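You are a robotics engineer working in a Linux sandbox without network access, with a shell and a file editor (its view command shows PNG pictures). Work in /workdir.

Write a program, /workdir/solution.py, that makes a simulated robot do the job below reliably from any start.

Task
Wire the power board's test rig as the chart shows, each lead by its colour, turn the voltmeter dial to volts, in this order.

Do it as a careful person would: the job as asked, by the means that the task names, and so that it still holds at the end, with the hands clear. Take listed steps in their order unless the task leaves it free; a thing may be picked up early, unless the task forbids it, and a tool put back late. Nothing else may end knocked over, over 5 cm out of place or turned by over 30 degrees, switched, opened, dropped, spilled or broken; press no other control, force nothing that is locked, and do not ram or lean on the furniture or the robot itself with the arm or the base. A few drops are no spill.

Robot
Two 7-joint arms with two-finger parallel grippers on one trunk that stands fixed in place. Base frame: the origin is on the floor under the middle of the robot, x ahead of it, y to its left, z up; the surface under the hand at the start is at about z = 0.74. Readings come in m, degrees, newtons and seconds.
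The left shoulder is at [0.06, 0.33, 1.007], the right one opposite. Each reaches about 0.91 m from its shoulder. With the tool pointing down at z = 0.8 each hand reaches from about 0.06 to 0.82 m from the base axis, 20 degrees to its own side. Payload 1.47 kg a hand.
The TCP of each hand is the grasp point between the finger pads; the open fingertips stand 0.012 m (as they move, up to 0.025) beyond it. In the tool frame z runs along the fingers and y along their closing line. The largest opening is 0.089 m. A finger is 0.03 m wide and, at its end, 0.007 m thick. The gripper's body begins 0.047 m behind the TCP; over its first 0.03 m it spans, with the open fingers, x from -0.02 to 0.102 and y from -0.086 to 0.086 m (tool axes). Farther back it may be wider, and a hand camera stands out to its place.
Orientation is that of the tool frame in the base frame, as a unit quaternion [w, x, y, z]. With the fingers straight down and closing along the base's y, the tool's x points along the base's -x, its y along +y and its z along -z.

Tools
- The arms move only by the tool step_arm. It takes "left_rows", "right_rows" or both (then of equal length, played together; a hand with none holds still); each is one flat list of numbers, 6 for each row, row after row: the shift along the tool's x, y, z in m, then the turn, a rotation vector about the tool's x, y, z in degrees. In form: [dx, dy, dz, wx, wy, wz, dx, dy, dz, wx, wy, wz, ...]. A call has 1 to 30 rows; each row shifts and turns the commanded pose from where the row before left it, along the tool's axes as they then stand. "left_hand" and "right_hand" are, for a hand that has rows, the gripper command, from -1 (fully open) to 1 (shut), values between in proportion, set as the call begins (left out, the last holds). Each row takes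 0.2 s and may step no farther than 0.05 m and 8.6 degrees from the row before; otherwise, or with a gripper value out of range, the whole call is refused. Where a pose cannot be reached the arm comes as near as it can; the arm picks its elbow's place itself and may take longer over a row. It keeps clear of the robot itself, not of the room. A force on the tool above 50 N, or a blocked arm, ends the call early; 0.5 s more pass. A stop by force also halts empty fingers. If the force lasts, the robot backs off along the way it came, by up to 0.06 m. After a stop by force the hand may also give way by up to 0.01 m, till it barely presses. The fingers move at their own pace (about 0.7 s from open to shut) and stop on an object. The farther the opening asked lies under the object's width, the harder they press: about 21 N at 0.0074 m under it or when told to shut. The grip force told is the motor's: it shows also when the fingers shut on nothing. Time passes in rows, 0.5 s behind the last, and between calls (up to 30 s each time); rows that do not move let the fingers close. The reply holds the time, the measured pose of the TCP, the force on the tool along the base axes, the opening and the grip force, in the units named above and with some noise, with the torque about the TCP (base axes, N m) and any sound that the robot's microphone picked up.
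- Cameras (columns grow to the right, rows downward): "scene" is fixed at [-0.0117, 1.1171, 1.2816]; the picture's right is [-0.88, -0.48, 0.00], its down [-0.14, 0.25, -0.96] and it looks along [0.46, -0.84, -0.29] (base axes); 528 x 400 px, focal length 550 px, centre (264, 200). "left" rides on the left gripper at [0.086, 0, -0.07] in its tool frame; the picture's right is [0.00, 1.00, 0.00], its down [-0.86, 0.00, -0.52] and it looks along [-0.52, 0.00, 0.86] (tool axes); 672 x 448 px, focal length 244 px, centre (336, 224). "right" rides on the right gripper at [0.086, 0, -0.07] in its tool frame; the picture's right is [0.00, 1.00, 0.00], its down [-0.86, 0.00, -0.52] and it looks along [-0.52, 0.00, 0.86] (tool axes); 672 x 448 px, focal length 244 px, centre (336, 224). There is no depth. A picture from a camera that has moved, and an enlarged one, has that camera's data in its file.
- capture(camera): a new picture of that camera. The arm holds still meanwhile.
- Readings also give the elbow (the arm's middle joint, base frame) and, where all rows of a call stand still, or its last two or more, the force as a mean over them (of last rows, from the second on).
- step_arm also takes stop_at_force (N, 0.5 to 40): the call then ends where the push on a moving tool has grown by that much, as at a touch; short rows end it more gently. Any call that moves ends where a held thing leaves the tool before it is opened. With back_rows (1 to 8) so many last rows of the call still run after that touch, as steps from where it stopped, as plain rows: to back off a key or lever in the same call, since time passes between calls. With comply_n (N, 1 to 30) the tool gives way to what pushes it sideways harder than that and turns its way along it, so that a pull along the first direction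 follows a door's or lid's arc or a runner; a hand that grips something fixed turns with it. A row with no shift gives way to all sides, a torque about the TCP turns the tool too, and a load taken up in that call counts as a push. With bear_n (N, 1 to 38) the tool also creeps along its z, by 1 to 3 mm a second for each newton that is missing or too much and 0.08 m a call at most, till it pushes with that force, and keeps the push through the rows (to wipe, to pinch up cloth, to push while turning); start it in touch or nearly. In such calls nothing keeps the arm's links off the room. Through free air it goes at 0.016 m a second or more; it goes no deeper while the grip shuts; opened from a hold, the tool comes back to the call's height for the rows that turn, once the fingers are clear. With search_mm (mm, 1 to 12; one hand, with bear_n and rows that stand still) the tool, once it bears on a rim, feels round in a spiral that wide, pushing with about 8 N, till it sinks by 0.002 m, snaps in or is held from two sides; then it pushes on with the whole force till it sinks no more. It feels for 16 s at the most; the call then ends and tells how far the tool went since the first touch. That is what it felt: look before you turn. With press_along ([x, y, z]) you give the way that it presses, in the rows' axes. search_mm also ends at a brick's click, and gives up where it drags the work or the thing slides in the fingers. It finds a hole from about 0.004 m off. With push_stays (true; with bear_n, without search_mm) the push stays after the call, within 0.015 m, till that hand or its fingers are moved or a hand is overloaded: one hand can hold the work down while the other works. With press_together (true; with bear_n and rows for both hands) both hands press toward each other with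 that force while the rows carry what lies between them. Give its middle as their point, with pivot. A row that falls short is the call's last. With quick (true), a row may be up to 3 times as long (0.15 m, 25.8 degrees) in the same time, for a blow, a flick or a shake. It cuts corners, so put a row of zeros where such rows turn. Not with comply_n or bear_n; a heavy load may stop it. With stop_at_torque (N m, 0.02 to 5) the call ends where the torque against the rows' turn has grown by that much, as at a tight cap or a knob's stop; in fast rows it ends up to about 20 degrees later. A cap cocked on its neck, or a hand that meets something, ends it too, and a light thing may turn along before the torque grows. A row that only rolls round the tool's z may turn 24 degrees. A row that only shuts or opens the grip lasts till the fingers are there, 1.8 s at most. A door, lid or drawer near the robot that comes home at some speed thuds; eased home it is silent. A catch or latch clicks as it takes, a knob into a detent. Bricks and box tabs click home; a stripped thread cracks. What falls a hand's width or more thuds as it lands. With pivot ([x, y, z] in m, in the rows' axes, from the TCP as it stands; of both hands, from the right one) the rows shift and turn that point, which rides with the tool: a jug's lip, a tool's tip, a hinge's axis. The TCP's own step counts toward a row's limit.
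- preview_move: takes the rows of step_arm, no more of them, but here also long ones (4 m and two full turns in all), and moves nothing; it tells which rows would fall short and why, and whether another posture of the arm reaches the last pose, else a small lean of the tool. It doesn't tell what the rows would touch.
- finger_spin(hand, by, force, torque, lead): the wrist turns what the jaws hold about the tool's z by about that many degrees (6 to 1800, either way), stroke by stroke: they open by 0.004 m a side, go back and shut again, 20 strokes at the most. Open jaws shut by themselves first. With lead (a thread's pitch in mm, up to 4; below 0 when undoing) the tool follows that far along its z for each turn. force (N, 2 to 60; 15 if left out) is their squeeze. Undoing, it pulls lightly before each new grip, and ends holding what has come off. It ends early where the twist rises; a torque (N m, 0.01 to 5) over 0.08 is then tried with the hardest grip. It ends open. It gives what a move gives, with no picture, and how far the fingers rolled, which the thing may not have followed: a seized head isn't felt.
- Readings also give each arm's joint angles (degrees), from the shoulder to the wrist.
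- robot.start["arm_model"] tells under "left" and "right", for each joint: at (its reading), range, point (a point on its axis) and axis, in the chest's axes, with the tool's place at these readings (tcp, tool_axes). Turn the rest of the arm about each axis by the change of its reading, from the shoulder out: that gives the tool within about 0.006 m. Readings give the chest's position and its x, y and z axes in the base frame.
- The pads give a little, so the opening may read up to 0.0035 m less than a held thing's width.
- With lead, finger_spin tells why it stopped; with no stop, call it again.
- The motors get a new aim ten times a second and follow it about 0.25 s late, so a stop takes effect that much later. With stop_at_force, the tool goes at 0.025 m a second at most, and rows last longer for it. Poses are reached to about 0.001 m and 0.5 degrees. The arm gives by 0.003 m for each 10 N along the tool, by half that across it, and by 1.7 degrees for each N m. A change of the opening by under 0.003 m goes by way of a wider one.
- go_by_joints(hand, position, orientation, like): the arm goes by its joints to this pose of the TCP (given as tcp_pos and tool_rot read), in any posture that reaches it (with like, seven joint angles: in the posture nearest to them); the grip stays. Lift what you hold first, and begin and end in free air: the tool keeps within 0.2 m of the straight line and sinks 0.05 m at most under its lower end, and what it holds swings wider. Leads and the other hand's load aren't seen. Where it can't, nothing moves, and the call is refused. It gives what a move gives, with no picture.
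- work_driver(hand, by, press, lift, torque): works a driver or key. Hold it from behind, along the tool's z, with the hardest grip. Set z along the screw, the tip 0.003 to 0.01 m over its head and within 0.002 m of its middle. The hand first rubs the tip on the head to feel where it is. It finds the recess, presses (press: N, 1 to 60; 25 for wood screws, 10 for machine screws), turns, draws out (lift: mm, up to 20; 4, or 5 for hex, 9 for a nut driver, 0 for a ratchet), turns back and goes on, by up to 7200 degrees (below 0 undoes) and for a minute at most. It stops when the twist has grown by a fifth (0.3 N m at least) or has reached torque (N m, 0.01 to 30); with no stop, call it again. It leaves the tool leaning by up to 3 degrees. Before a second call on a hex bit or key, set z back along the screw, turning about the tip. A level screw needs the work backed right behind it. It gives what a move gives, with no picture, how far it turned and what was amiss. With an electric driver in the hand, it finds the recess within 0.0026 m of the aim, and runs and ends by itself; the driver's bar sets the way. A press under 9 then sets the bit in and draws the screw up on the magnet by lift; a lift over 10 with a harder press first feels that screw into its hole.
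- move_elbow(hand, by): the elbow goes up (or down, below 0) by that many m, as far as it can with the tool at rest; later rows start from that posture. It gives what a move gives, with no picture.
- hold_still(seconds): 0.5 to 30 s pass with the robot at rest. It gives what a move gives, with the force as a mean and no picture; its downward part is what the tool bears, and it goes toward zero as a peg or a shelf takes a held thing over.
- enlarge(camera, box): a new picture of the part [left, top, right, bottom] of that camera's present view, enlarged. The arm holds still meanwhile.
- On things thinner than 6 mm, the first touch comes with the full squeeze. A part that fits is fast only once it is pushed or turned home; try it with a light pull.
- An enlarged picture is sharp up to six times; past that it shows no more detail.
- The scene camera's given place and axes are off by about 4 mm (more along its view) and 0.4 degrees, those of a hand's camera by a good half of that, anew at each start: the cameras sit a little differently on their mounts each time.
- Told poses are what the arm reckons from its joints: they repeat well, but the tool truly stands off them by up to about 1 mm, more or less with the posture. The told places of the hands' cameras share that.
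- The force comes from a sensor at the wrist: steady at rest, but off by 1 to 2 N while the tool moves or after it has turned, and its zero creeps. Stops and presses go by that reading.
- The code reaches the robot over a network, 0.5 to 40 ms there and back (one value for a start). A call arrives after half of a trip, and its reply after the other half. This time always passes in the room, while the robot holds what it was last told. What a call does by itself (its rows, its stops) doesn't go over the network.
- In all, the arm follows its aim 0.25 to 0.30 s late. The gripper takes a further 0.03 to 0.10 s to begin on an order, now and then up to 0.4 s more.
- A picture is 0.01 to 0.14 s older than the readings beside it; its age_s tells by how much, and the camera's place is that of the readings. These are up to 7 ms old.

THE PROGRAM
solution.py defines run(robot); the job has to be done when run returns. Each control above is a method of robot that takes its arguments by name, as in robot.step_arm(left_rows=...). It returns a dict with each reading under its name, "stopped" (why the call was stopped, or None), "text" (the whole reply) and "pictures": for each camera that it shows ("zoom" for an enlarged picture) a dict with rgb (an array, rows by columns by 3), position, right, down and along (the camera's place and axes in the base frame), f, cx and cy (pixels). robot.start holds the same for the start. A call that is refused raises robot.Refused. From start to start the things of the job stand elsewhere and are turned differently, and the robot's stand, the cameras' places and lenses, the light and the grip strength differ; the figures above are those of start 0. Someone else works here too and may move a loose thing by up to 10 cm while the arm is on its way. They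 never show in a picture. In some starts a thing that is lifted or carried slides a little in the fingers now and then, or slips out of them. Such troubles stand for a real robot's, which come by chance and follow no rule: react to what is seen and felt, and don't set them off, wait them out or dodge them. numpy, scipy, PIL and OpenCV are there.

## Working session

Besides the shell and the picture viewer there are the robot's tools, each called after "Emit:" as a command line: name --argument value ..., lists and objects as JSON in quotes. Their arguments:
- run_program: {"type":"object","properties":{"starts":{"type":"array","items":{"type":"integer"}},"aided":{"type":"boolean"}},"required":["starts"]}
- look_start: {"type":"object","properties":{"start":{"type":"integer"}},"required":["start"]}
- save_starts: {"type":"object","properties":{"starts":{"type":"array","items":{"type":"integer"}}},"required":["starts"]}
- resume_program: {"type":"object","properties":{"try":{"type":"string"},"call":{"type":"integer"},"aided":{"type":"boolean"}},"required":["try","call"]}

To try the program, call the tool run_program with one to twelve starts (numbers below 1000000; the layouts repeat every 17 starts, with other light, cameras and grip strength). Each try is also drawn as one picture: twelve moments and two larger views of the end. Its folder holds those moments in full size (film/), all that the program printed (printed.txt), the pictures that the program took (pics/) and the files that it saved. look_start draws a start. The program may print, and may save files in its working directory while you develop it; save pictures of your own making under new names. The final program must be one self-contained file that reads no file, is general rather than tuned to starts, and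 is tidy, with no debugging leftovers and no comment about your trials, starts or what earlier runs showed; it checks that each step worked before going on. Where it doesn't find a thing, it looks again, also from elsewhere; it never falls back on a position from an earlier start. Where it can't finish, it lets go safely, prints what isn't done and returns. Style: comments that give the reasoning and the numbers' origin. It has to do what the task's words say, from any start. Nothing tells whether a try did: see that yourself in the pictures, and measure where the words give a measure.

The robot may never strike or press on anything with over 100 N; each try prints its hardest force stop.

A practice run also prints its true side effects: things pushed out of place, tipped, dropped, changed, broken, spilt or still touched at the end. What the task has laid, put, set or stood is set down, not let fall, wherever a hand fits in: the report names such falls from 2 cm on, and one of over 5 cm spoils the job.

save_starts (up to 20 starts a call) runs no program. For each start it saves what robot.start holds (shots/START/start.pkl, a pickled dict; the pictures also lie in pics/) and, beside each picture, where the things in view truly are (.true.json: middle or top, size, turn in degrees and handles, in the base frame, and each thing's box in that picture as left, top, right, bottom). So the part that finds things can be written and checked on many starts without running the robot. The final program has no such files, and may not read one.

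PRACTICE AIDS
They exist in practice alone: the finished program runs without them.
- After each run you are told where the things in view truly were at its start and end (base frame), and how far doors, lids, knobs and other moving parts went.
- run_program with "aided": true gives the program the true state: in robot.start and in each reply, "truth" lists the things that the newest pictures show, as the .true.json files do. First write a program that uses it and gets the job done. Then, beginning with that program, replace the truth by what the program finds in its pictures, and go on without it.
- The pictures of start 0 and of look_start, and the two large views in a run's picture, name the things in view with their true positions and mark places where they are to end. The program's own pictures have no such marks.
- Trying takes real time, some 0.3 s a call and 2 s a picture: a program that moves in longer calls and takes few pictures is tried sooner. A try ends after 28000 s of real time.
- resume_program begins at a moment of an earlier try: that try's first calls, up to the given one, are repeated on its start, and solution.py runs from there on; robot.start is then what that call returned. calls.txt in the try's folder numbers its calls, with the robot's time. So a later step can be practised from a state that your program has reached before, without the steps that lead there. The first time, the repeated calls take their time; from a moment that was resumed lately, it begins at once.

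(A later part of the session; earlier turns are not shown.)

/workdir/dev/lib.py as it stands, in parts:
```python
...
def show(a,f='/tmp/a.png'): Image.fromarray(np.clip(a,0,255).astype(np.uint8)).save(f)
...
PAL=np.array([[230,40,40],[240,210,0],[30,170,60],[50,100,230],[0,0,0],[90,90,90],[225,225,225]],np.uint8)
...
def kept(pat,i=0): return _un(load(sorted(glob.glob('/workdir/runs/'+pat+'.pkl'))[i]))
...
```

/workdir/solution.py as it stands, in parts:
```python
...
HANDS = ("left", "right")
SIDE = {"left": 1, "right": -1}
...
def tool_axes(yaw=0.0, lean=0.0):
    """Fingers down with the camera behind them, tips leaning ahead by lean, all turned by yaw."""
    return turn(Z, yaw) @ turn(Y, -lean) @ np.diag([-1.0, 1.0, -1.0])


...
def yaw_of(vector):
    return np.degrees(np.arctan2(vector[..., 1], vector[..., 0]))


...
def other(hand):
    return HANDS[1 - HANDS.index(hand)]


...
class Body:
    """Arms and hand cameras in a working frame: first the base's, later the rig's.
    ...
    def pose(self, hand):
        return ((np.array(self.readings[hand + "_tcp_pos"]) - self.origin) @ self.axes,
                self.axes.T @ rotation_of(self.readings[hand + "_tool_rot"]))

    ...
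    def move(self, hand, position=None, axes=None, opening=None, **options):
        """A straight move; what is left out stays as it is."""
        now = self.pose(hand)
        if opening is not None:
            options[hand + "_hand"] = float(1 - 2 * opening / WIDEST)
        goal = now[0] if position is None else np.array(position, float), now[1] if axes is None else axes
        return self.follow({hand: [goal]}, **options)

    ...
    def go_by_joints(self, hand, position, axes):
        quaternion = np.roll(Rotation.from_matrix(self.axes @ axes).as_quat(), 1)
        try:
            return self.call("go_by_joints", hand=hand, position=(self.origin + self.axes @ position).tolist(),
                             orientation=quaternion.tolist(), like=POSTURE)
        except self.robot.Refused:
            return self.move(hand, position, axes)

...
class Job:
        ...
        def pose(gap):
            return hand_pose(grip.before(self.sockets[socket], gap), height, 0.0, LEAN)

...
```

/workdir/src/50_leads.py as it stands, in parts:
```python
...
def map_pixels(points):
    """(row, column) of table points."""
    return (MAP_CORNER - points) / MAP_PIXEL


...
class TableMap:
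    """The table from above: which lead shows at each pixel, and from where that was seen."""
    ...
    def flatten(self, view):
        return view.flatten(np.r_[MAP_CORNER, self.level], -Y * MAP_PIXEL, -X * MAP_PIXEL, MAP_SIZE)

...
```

```bash
cd /workdir && grep -n "short\|at its end" runs/01[02]*/log.txt | grep -v preview | cut -c1-260 | awk 'NR%3==1' | head -30; ls runs/012_start19 | grep -v "^k0"; head -c 1500 runs/012_start19/calls.txt
```

```text
runs/010_start1/log.txt:531:  FAIL shift cut short
runs/012_start19/log.txt:638:  1029.0 r [-52.9  75.  120.1] yaw -0 F[-0.4, 0.2, -0.2] o21.6 j7 -96 right hand out of reach, approached as far as the arm can: row 1 (row 1: joint 1 at its end (1 is at the shoulder); short by 0.003 m and 0.0 degrees)
runs/012_start19/log.txt:642:  1031.7 r [-49.8  77.2 116.3] yaw -1 F[-0.1, -0.1, 0.2] o21.6 j7 -95 right hand out of reach, approached as far as the arm can: row 1 (row 1: joint 1 at its end (1 is at the shoulder); short by 0.009 m and 0.0 degrees)
runs/012_start19/log.txt:645:  1034.2 r [-48.8  78.1 114.4] yaw -1 F[0.0, 0.2, 0.3] o21.6 j7 -96 right hand out of reach, approached as far as the arm can: row 2 (row 2: joint 1 at its end (1 is at the shoulder); short by 0.006 m and 0.0 degrees)
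runs/012_start19/log.txt:649:  1036.9 r [-47.   80.8 109.8] yaw -1 F[-0.1, 0.0, 0.0] o21.6 j7 -95 right hand out of reach, approached as far as the arm can: row 1 (row 1: joint 1 at its end (1 is at the shoulder); short by 0.009 m and 0.0 degrees)
runs/012_start19/log.txt:652:  1039.2 r [-46.   81.1 109.7] yaw -1 F[0.0, 0.0, 0.0] o21.6 j7 -95 right hand out of reach, approached as far as the arm can: row 1 (row 1: joint 1 at its end (1 is at the shoulder); short by 0.003 m and 0.0 degrees)
runs/012_start19/log.txt:656:  1041.5 r [-44.8  80.9 108.9] yaw -1 F[0.0, -0.1, 0.2] o21.6 j7 -95 right hand out of reach, approached as far as the arm can: row 1 (row 1: joint 1 at its end (1 is at the shoulder); short by 0.009 m and 0.0 degrees)
runs/012_start22/log.txt:327:  FAIL shift cut short
runs/012_start22/log.txt:595:  898.6 l [-193.2  150.5  353.9] yaw -13 F[-0.3, 0.2, 0.6] o23.5 j7 -176 left hand out of reach, approached as far as the arm can: row 1 (row 1: joint 1, 7 at its end (1 is at the shoulder); short by 0.035 m and 6.0 degrees)
runs/012_start22/log.txt:600:  901.0 l [-193.7  156.4  353.4] yaw -12 F[-0.2, 0.3, 0.6] o23.5 j7 -176 left hand out of reach, approached as far as the arm can: row 1 (row 1: joint 1, 7 at its end (1 is at the shoulder); short by 0.03 m and 2.0 degrees)
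runs/012_start22/log.txt:609:  904.6 r [-212.6 -289.2  355.6] yaw -0 F[-0.3, 0.4, 0.4] o31.9 j7 -149 left hand out of reach, approached as far as the arm can: row 1 (row 1: joint 1, 7 at its end (1 is at the shoulder); short by 0.035 m and 1.0 degrees)
runs/012_start22/log.txt:635:  938.1 l [-193.3  152.5  355.5] yaw -12 F[-0.3, 0.1, 0.0] o23.5 j7 -176 left hand out of reach, approached as far as the arm can: row 1 (row 1: joint 1, 7 at its end (1 is at the shoulder); short by 0.038 m and 6.0 degrees)
runs/012_start22/log.txt:640:  940.5 l [-194.7  156.1  353.3] yaw -12 F[-0.1, 0.7, 0.9] o23.5 j7 -176 left hand out of reach, approached as far as the arm can: row 1 (row 1: joint 1, 7 at its end (1 is at the shoulder); short by 0.022 m and 1.0 degrees)
runs/012_start22/log.txt:649:  944.9 r [-200.5 -261.2  366.2] yaw -8 F[0.0, 0.2, 0.3] o32.5 j7 -145 left hand out of reach, approached as far as the arm can: row 1 (row 1: joint 1, 7 at its end (1 is at the shoulder); short by 0.035 m and 1.0 degrees)
runs/012_start22/log.txt:676:  980.6 l [-187.4  131.   339.4] yaw -15 F[0.3, 0.2, 0.4] o23.5 j7 -176 left hand out of reach, approached as far as the arm can: row 1 (row 1: joint 7 at its end (1 is at the shoulder); short by 0.038 m and 5.0 degrees)
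runs/012_start22/log.txt:681:  984.0 l [-185.   131.8  334.2] yaw -15 F[0.3, 0.3, 0.1] o23.5 j7 -176 left hand out of reach, approached as far as the arm can: row 1 (row 1: joint 1, 7 at its end (1 is at the shoulder); short by 0.023 m and 2.0 degrees)
runs/012_start22/log.txt:690:  988.3 r [-206.5 -274.2  364.6] yaw -7 F[-0.1, -0.4, -0.6] o31.9 j7 -149 left hand out of reach, approached as far as the arm can: row 1 (row 1: joint 7 at its end (1 is at the shoulder); short by 0.034 m and 1.0 degrees)
runs/012_start24/log.txt:276:  FAIL shift cut short
runs/012_start25/log.txt:437:  774.6 r [-32.8 152.9  87.6] yaw -1 F[0.2, 0.0, -0.1] o21.7 j7 -104 right hand out of reach, approached as far as the arm can: row 12 (row 12: joint 1 at its end (1 is at the shoulder); short by 0.003 m and 0.0 degrees)
runs/012_start25/log.txt:442:  779.8 r [-34.  152.5  91.5] yaw -2 F[0.1, 0.2, -0.2] o21.7 j7 -103 right hand out of reach, approached as far as the arm can: row 1 (row 1: joint 1 at its end (1 is at the shoulder); short by 0.012 m and 1.0 degrees)
runs/012_start25/log.txt:448:  787.6 r [-33.1 153.3  86.4] yaw -1 F[0.1, 0.0, 0.3] o21.7 j7 -104 right hand out of reach, approached as far as the arm can: row 3 (row 3: joint 1 at its end (1 is at the shoulder); short by 0.011 m and 1.0 degrees)
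runs/012_start25/log.txt:452:  792.9 r [-21.2 149.4  72.6] yaw -2 F[0.2, -0.2, 2.4] o21.7 j7 -104 right hand out of reach, approached as far as the arm can: row 1 (row 1: joint 1 at its end (1 is at the shoulder); short by 0.003 m and 0.0 degrees)
runs/012_start25/log.txt:456:  796.1 r [-36.4 150.6 138.3] yaw -2 F[-0.2, -0.1, -0.5] o21.7 j7 -104 right hand out of reach, approached as far as the arm can: row 2 (row 2: joint 1 at its end (1 is at the shoulder); short by 0.01 m and 0.0 degrees)
calls.txt
film
film.png
log.txt
pics
printed.txt
solution.py
1 2.1 s go_by_joints
2 3.9 s go_by_joints
3 4.8 s step_arm
4 4.9 s capture
5 4.9 s capture
6 10.8 s step_arm
7 10.8 s capture
8 10.8 s enlarge
9 10.9 s capture
10 10.9 s enlarge
11 12.5 s step_arm
12 12.5 s capture
13 12.6 s enlarge
14 12.6 s capture
15 12.7 s enlarge
16 16.5 s step_arm
17 16.5 s enlarge
18 18.8 s step_arm
19 18.9 s enlarge
20 18.9 s enlarge
21 24.2 s step_arm
22 25.6 s step_arm
23 26.7 s step_arm
24 27.9 s step_arm
25 27.9 s enlarge
26 30.3 s preview_move
27 31.5 s step_arm
28 35.2 s step_arm
29 37.3 s step_arm
30 38.1 s step_arm
31 39.0 s step_arm
32 46.1 s step_arm
33 47.9 s step_arm
34 49.1 s step_arm
35 51.2 s step_arm
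36 55.8 s step_arm
37 57.2 s step_arm
38 58.4 s step_arm
39 60.7 s step_arm
40 61.9 s step_arm
41 64.0 s step_arm
42 64.0 s enlarge
43 64.1 s enlarge
44 69.6 s step_arm
45 71.0 s step_arm
46 71.0 s enlarge
47 72.9 s preview_move
48 74.1 s step_arm
49 77.1 s step_arm
50 78.2 s step_arm
51 80.6 s step_arm
52 81.4 s step_arm
53 82.4 s step_arm
54 95.6 s step_arm
55 97.4 s step_arm
56 99.5 s step_arm
57 104.1 s step_arm
58 105.9 s step_arm
59 107.2 s step_arm
60 109.6 s step_arm
61 110.8 s step_arm
62 113.1 s step_arm
63 113.2 s enlarge
64 113.2 s enlarge
65 118.4 s step_arm
66 119.7 s step_arm
67 119.8 s enlarge
68 121.5 s preview_move
69 122.8 s step_arm
70 125.8 s step_arm
71 127.0 s step_arm
72 129.3 s step_arm
73 130.0 s step_arm
74 131.0 s step_arm
75 142.8 s step_arm
76 144.5 s step_arm
77 145.7 s step_arm
78 147.9 s step_arm
79 152.4 s
```

```bash
cd /workdir && sed -i "s/ j7 {reply\[h + '_joint angles'\]\[6\]:.0f}\"/ j{np.round(reply[h + '_joint angles']).astype(int)[[0, 1, 2, 4, 6]]}\"/" src/05_debug.py && cat dev/build.sh && cat src/*.py > solution.py && cat >> solution.py <<'E'

def run(robot):
    b = Body(robot)
    def j(h): return np.round(b.readings[h+"_joint angles"]).astype(int), np.round(b.pose(h)[0],3)
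    for h in HANDS:
        s = SIDE[h]
        surv = (np.array([0.42, s*0.21, 1.13]), tool_axes())
        aside = (np.array([0.33, s*0.45, 1.1]), tool_axes())
        b.go_by_joints(other(h), np.array([0.33, -s*0.45, 1.1]), tool_axes())
        b.go_by_joints(h, *surv); print(h, "survey", *j(h))
        rng = np.random.default_rng(1)
        for n in range(14):
            x, y, yaw = rng.uniform(0.33, 0.5), s*rng.uniform(-0.2, 0.35), 0
            yaw = yaw_of(np.array([x-0.06, y-s*0.33])) + s*rng.uniform(-15, 100)
            b.move(h, [x, y, 0.93], tool_axes(yaw)); b.move(h, [x, y, 0.86], tool_axes(yaw, 6)); print("  at", round(yaw), *j(h))
            y = s*rng.uniform(-0.2, 0.3)
            b.move(h, [0.5, y, 0.87], tool_axes(0, 6)); print("  so", *j(h))
            b.move(h, [0.48, y, 0.95], tool_axes(0, 6))
            b.move(h, *surv); print(" survey", *j(h))
        t = b.readings["time"]; b.go_by_joints(h, *surv); print("restored", *j(h), b.readings["time"]-t)
E
```

```text
#!/bin/bash
cd /workdir
if [ "$1" = final ]; then cat src/*.py | grep -v '#DBG' > solution.py; else cat src/*.py > solution.py; fi
python -c "compile(open('solution.py').read(),'s','exec')" && wc -l solution.py
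```

Emit:
run_program --starts '[0]'

```text
start 0: the program ran to its end; ended at 250 s after 146 calls; force stops 0; side effects: none; picture: runs/013_start0/film.png
truly, at the start (base frame, m): red test lead middle [0.413, 0.193, 0.743]; red test plug middle [0.544, 0.2, 0.746], turned 81.0 degrees; red test plug middle [0.535, 0.145, 0.746], turned 81.0 degrees; yellow test lead middle [0.39, 0.316, 0.743]; yellow test plug middle [0.52, 0.319, 0.746], turned 79.0 degrees; yellow test plug middle [0.509, 0.264, 0.746], turned 79.0 degrees; blue test lead middle [0.37, -0.143, 0.743]; blue test plug middle [0.499, -0.117, 0.746], turned 93.0 degrees; blue test plug middle [0.496, -0.173, 0.746], turned 90.0 degrees; green test lead middle [0.331, -0.107, 0.744]; green test plug middle [0.432, -0.024, 0.746], turned 124.0 degrees; green test plug middle [0.434, -0.038, 0.746], turned 128.0 degrees; black test lead middle [0.404, -0.258, 0.743]; black test plug middle [0.527, -0.302, 0.746], turned 58.0 degrees; black test plug middle [0.498, -0.35, 0.746], turned 58.0 degrees; voltmeter dial middle [0.635, -0.285, 0.848], turned to 0.0 degrees (shut 0.0, open 120.0)
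truly, at the end (base frame, m): red test lead middle [0.413, 0.193, 0.743]; red test plug middle [0.544, 0.2, 0.746], turned 81.0 degrees; red test plug middle [0.535, 0.145, 0.746], turned 81.0 degrees; yellow test lead middle [0.39, 0.316, 0.743]; yellow test plug middle [0.52, 0.319, 0.746], turned 79.0 degrees; yellow test plug middle [0.509, 0.264, 0.746], turned 79.0 degrees; blue test lead middle [0.37, -0.143, 0.743]; blue test plug middle [0.499, -0.117, 0.746], turned 93.0 degrees; blue test plug middle [0.496, -0.173, 0.746], turned 90.0 degrees; green test lead middle [0.331, -0.107, 0.744]; green test plug middle [0.432, -0.024, 0.746], turned 124.0 degrees; green test plug middle [0.434, -0.038, 0.746], turned 128.0 degrees; black test lead middle [0.404, -0.258, 0.743]; black test plug middle [0.527, -0.302, 0.746], turned 58.0 degrees; black test plug middle [0.498, -0.35, 0.746], turned 58.0 degrees; voltmeter dial middle [0.635, -0.285, 0.848], turned to 0.0 degrees (shut 0.0, open 120.0)
truly, parts that move: voltmeter dial turns from 0 (shut) to 120 (open) degrees: 0 at the start, 0 to 0 on the way, 0 at the end
55] [ 0.42  -0.21   1.131]
  at -17 [  61   36   -6   86   -2   57 -106] [0.423 0.185 0.858]
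  so [  41   11  -10  122   -2   42 -147] [ 0.5   -0.069  0.872]
 survey [  40  -19  -17  108   -5   90 -156] [ 0.42  -0.209  1.13 ]
  at -3 [  35  -20  -19  156  -14   38 -149] [ 0.387 -0.234  0.86 ]
  so [  44   15   -9  116   -2   44 -143] [ 0.499 -0.027  0.87 ]
 survey [  40  -19  -17  109   -5   90 -156] [ 0.419 -0.21   1.129]
  at 38 [  53   -3   -6  141   -2   36 -170] [ 0.354 -0.022  0.861]
  so [  54   27  -12  100    2   50 -137] [0.502 0.069 0.87 ]
 survey [  46  -20  -22  108   -7   90 -155] [ 0.42 -0.21  1.13]
  at 3 [  57   19  -14  113    0   44 -138] [0.458 0.045 0.859]
  so [  33   -1  -27  137   -2   38 -174] [ 0.501 -0.29   0.87 ]
 survey [  41  -19  -18  108   -6   90 -156] [ 0.42  -0.211  1.131]
  at -30 [  36    3  -18  133   -5   40 -127] [ 0.494 -0.198  0.86 ]
  so [  47   25   -5  101   -3   49 -135] [0.5   0.061 0.869]
 survey [  40  -19  -17  109   -6   89 -156] [ 0.42  -0.211  1.129]
  at -45 [  19  -29  -19  163  -20   43 -118] [ 0.358 -0.334  0.86 ]
  so [  45   37    5   82   -9   58 -127] [0.499 0.143 0.87 ]
 survey [  31  -18  -11  108   -3   89 -159] [ 0.421 -0.21   1.13 ]
  at -40 [  24   -8   -7  146   -9   39 -116] [ 0.436 -0.227  0.861]
  so [  22    0  -13  136   -1   38 -170] [ 0.5   -0.259  0.869]
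 survey [  26  -18   -6  108   -2   89 -160] [ 0.42  -0.21   1.129]
  at 3 [  33  -13    9  151   -3   37 -138] [ 0.337 -0.09   0.86 ]
  so [  42   41   12   76  -14   61 -123] [0.498 0.169 0.872]
 survey [  22  -18   -3  109   -1   89 -161] [ 0.419 -0.21   1.129]
  at -44 [  12   -9   -1  147   -9   39 -119] [ 0.44  -0.27   0.861]
  so [  30   27   16   99  -15   51 -127] [0.5   0.071 0.87 ]
 survey [  14  -18    4  109    1   89 -163] [ 0.419 -0.21   1.129]
  at -13 [  20    8   12  127  -10   41 -128] [ 0.474 -0.081  0.86 ]
  so [  11    3    9  132   -4   39 -157] [ 0.5   -0.176  0.87 ]
 survey [  12  -18    5  108    1   90 -163] [ 0.421 -0.21   1.13 ]
  at -49 [   4  -26   15  161    1   42 -114] [ 0.355 -0.25   0.86 ]
  so [   8    2   10  133   -4   38 -159] [ 0.5   -0.193  0.869]
 survey [   6  -18   10  108    3   90 -165] [ 0.421 -0.21   1.131]
  at 9 [  18  -25   -2  162   -2   37 -171] [ 0.362 -0.241  0.86 ]
  so [  40   40   14   78  -16   60 -122] [0.502 0.158 0.87 ]
 survey [  16  -18    2  108    1   90 -162] [ 0.42  -0.21   1.131]
restored [  50  -20  -25  108   -8   90 -153] [ 0.42 -0.21  1.13] 1.299999999999983
```

```bash
cd /workdir && export OMP_NUM_THREADS=1 && python dev/seq.py 012_start21 18 39 0.7; grep -h "SURVEY" runs/01[02]*/log.txt | grep -v "} \[\] 5" | sed 's/.*}//' | sort | uniq -c
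```

```text
     53  [('black', (True, False))] 5
      2  [('blue', (True, False))] 5
      1  [('yellow', (True, False))] 5
```

View /tmp/a.png

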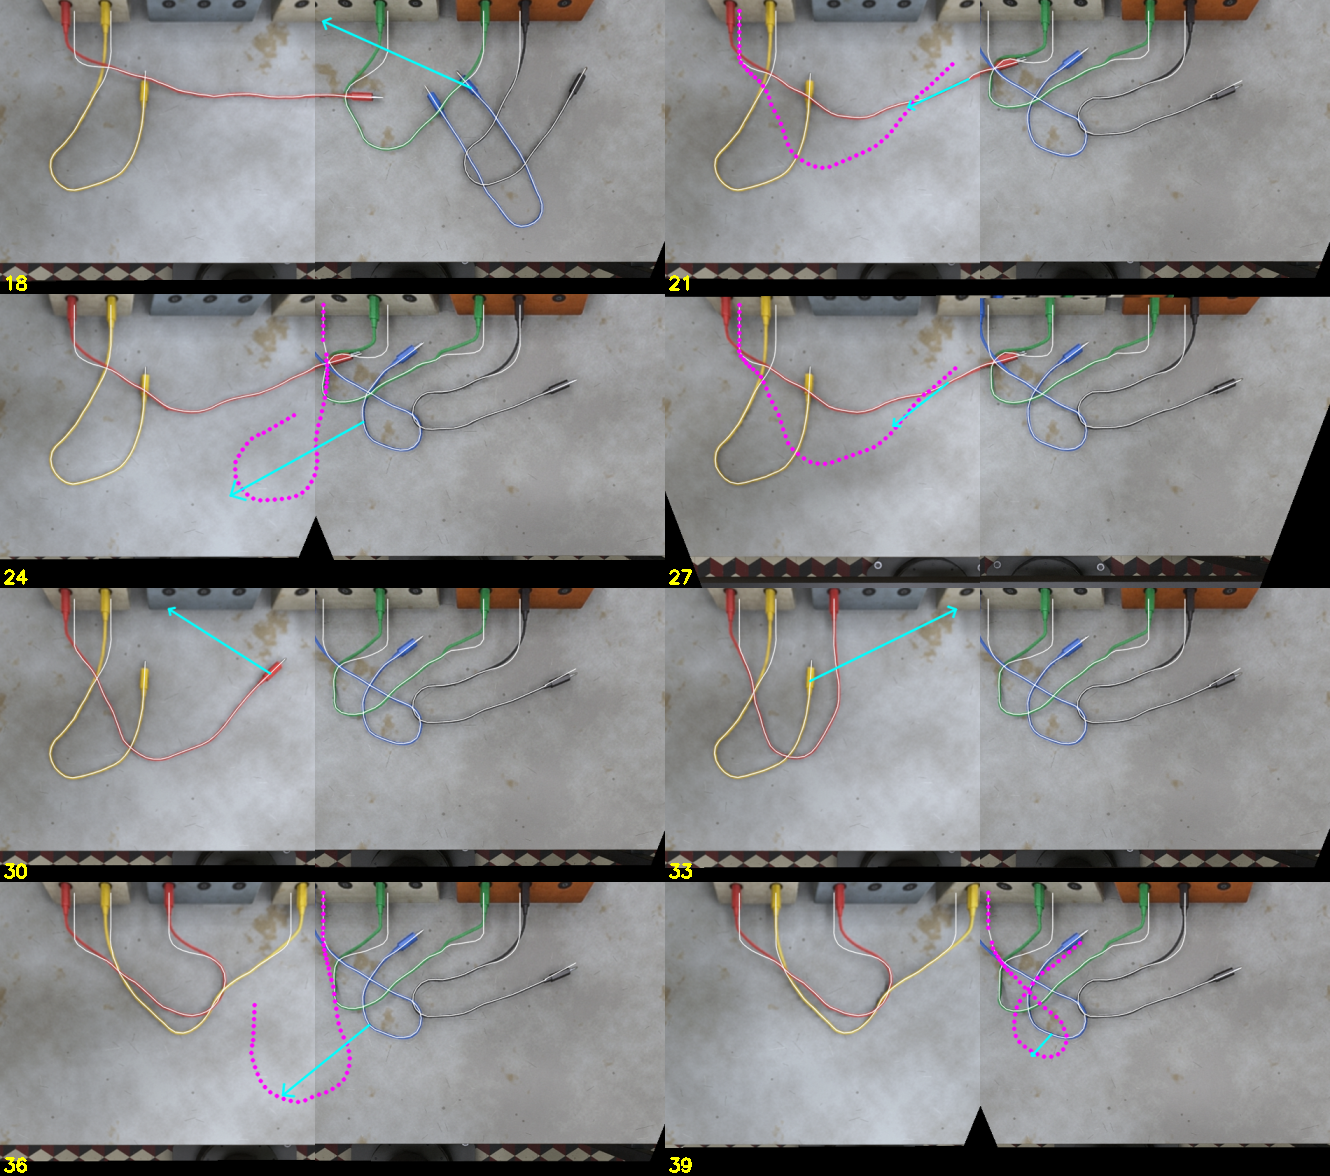

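```bash
cd /workdir && tail -5 solution.py && sh dev/build.sh && grep -c "SURVEY.*False" runs/01[02]*/log.txt
```

```text
            y = s*rng.uniform(-0.2, 0.3)
            b.move(h, [0.5, y, 0.87], tool_axes(0, 6)); print("  so", *j(h))
            b.move(h, [0.48, y, 0.95], tool_axes(0, 6))
            b.move(h, *surv); print(" survey", *j(h))
        t = b.readings["time"]; b.go_by_joints(h, *surv); print("restored", *j(h), b.readings["time"]-t)
1514 solution.py
runs/010_start1/log.txt:0
runs/010_start12/log.txt:0
runs/010_start16/log.txt:0
runs/012_start17/log.txt:0
runs/012_start19/log.txt:0
runs/012_start20/log.txt:0
runs/012_start21/log.txt:4
runs/012_start22/log.txt:50
runs/012_start23/log.txt:0
runs/012_start24/log.txt:0
runs/012_start25/log.txt:2
```

```bash
cd /workdir && export OMP_NUM_THREADS=1 && cat > /tmp/t.py <<'E'
exec(open('dev/lib.py').read())
ims=[]
for k in (21,24,27,30):
    K=kept(f'012_start21/k{k:03d}_survey'); t=TableMap(K['views'],K['table'])
    f,_=t.flatten(K['views'][1]); r,c=map_pixels(np.array([-0.1,-0.345])).astype(int)
    a=f[r-30:r+30,c-40:c+40]; b=PAL[t.labels][r-30:r+30,c-40:c+40]
    ims.append(cv2.resize(np.vstack([a/np.median(a)*150,b]).astype(np.float32),None,fx=4,fy=4,interpolation=cv2.INTER_NEAREST))
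    if k==21: print(np.round((a/t.greys[1]).mean(2)[20:42,40]*100).astype(int))
show(np.hstack(ims))
E
python /tmp/t.py; sed -n 1,40p src/40_read.py
```

```text
[88 85 84 82 82 83 79 57 27 24 46 71 78 76 77 75 47 25 22 51 78 76]


# ---------------------------------------------------------------- colours and print

COLOURS = ("red", "yellow", "green", "blue", "black")
HUES = (0.0, 49.0, 135.0, 220.0)     # of the first four, in degrees


def colour_of(ratio, dark=0.48):
    """Index in COLOURS, or -1, for pixels given as their ratio to a grey or white ground."""
    hue, saturation, value = np.moveaxis(cv2.cvtColor(ratio.astype(np.float32), cv2.COLOR_RGB2HSV), -1, 0)
    off = np.abs(wrap(hue[..., None] - HUES))
    index = off.argmin(-1)
    # Yellow has to be stronger than the others, since the table's stains are a pale brown.
    coloured = (off.min(-1) < 30) & (saturation > np.array([0.35, 0.42, 0.3, 0.33])[index]) & (value > 0.25)
    return np.where(coloured, index, np.where((value < dark) & (saturation < 0.45), 4, -1))


def ink_of(flat, stroke):
    """How much darker than its surroundings each pixel is, from 0 to 1, for strokes up to that wide."""
    grey = flat.max(2)
    return 1 - (grey + 1) / (cv2.morphologyEx(grey, cv2.MORPH_CLOSE, np.ones((stroke, stroke), np.uint8)) + 1)


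@dataclass
class Word:
    box: np.ndarray      # left, top, right, bottom
    ink: np.ndarray

    @property
    def middle(self):
        return (self.box[:2] + self.box[2:] - 1) / 2

    def likeness(self, other):
        """Correlation of two words brought to one size, less their difference in shape."""
        a, b = (cv2.GaussianBlur(cv2.resize(w.ink, (96, 24), interpolation=cv2.INTER_AREA), (0, 0), 1.5)
                for w in (self, other))
        shape = self.ink.shape[0] * other.ink.shape[1] / (self.ink.shape[1] * other.ink.shape[0])
        return np.corrcoef(a.ravel(), b.ravel())[0, 1] - abs(np.log(shape))
```

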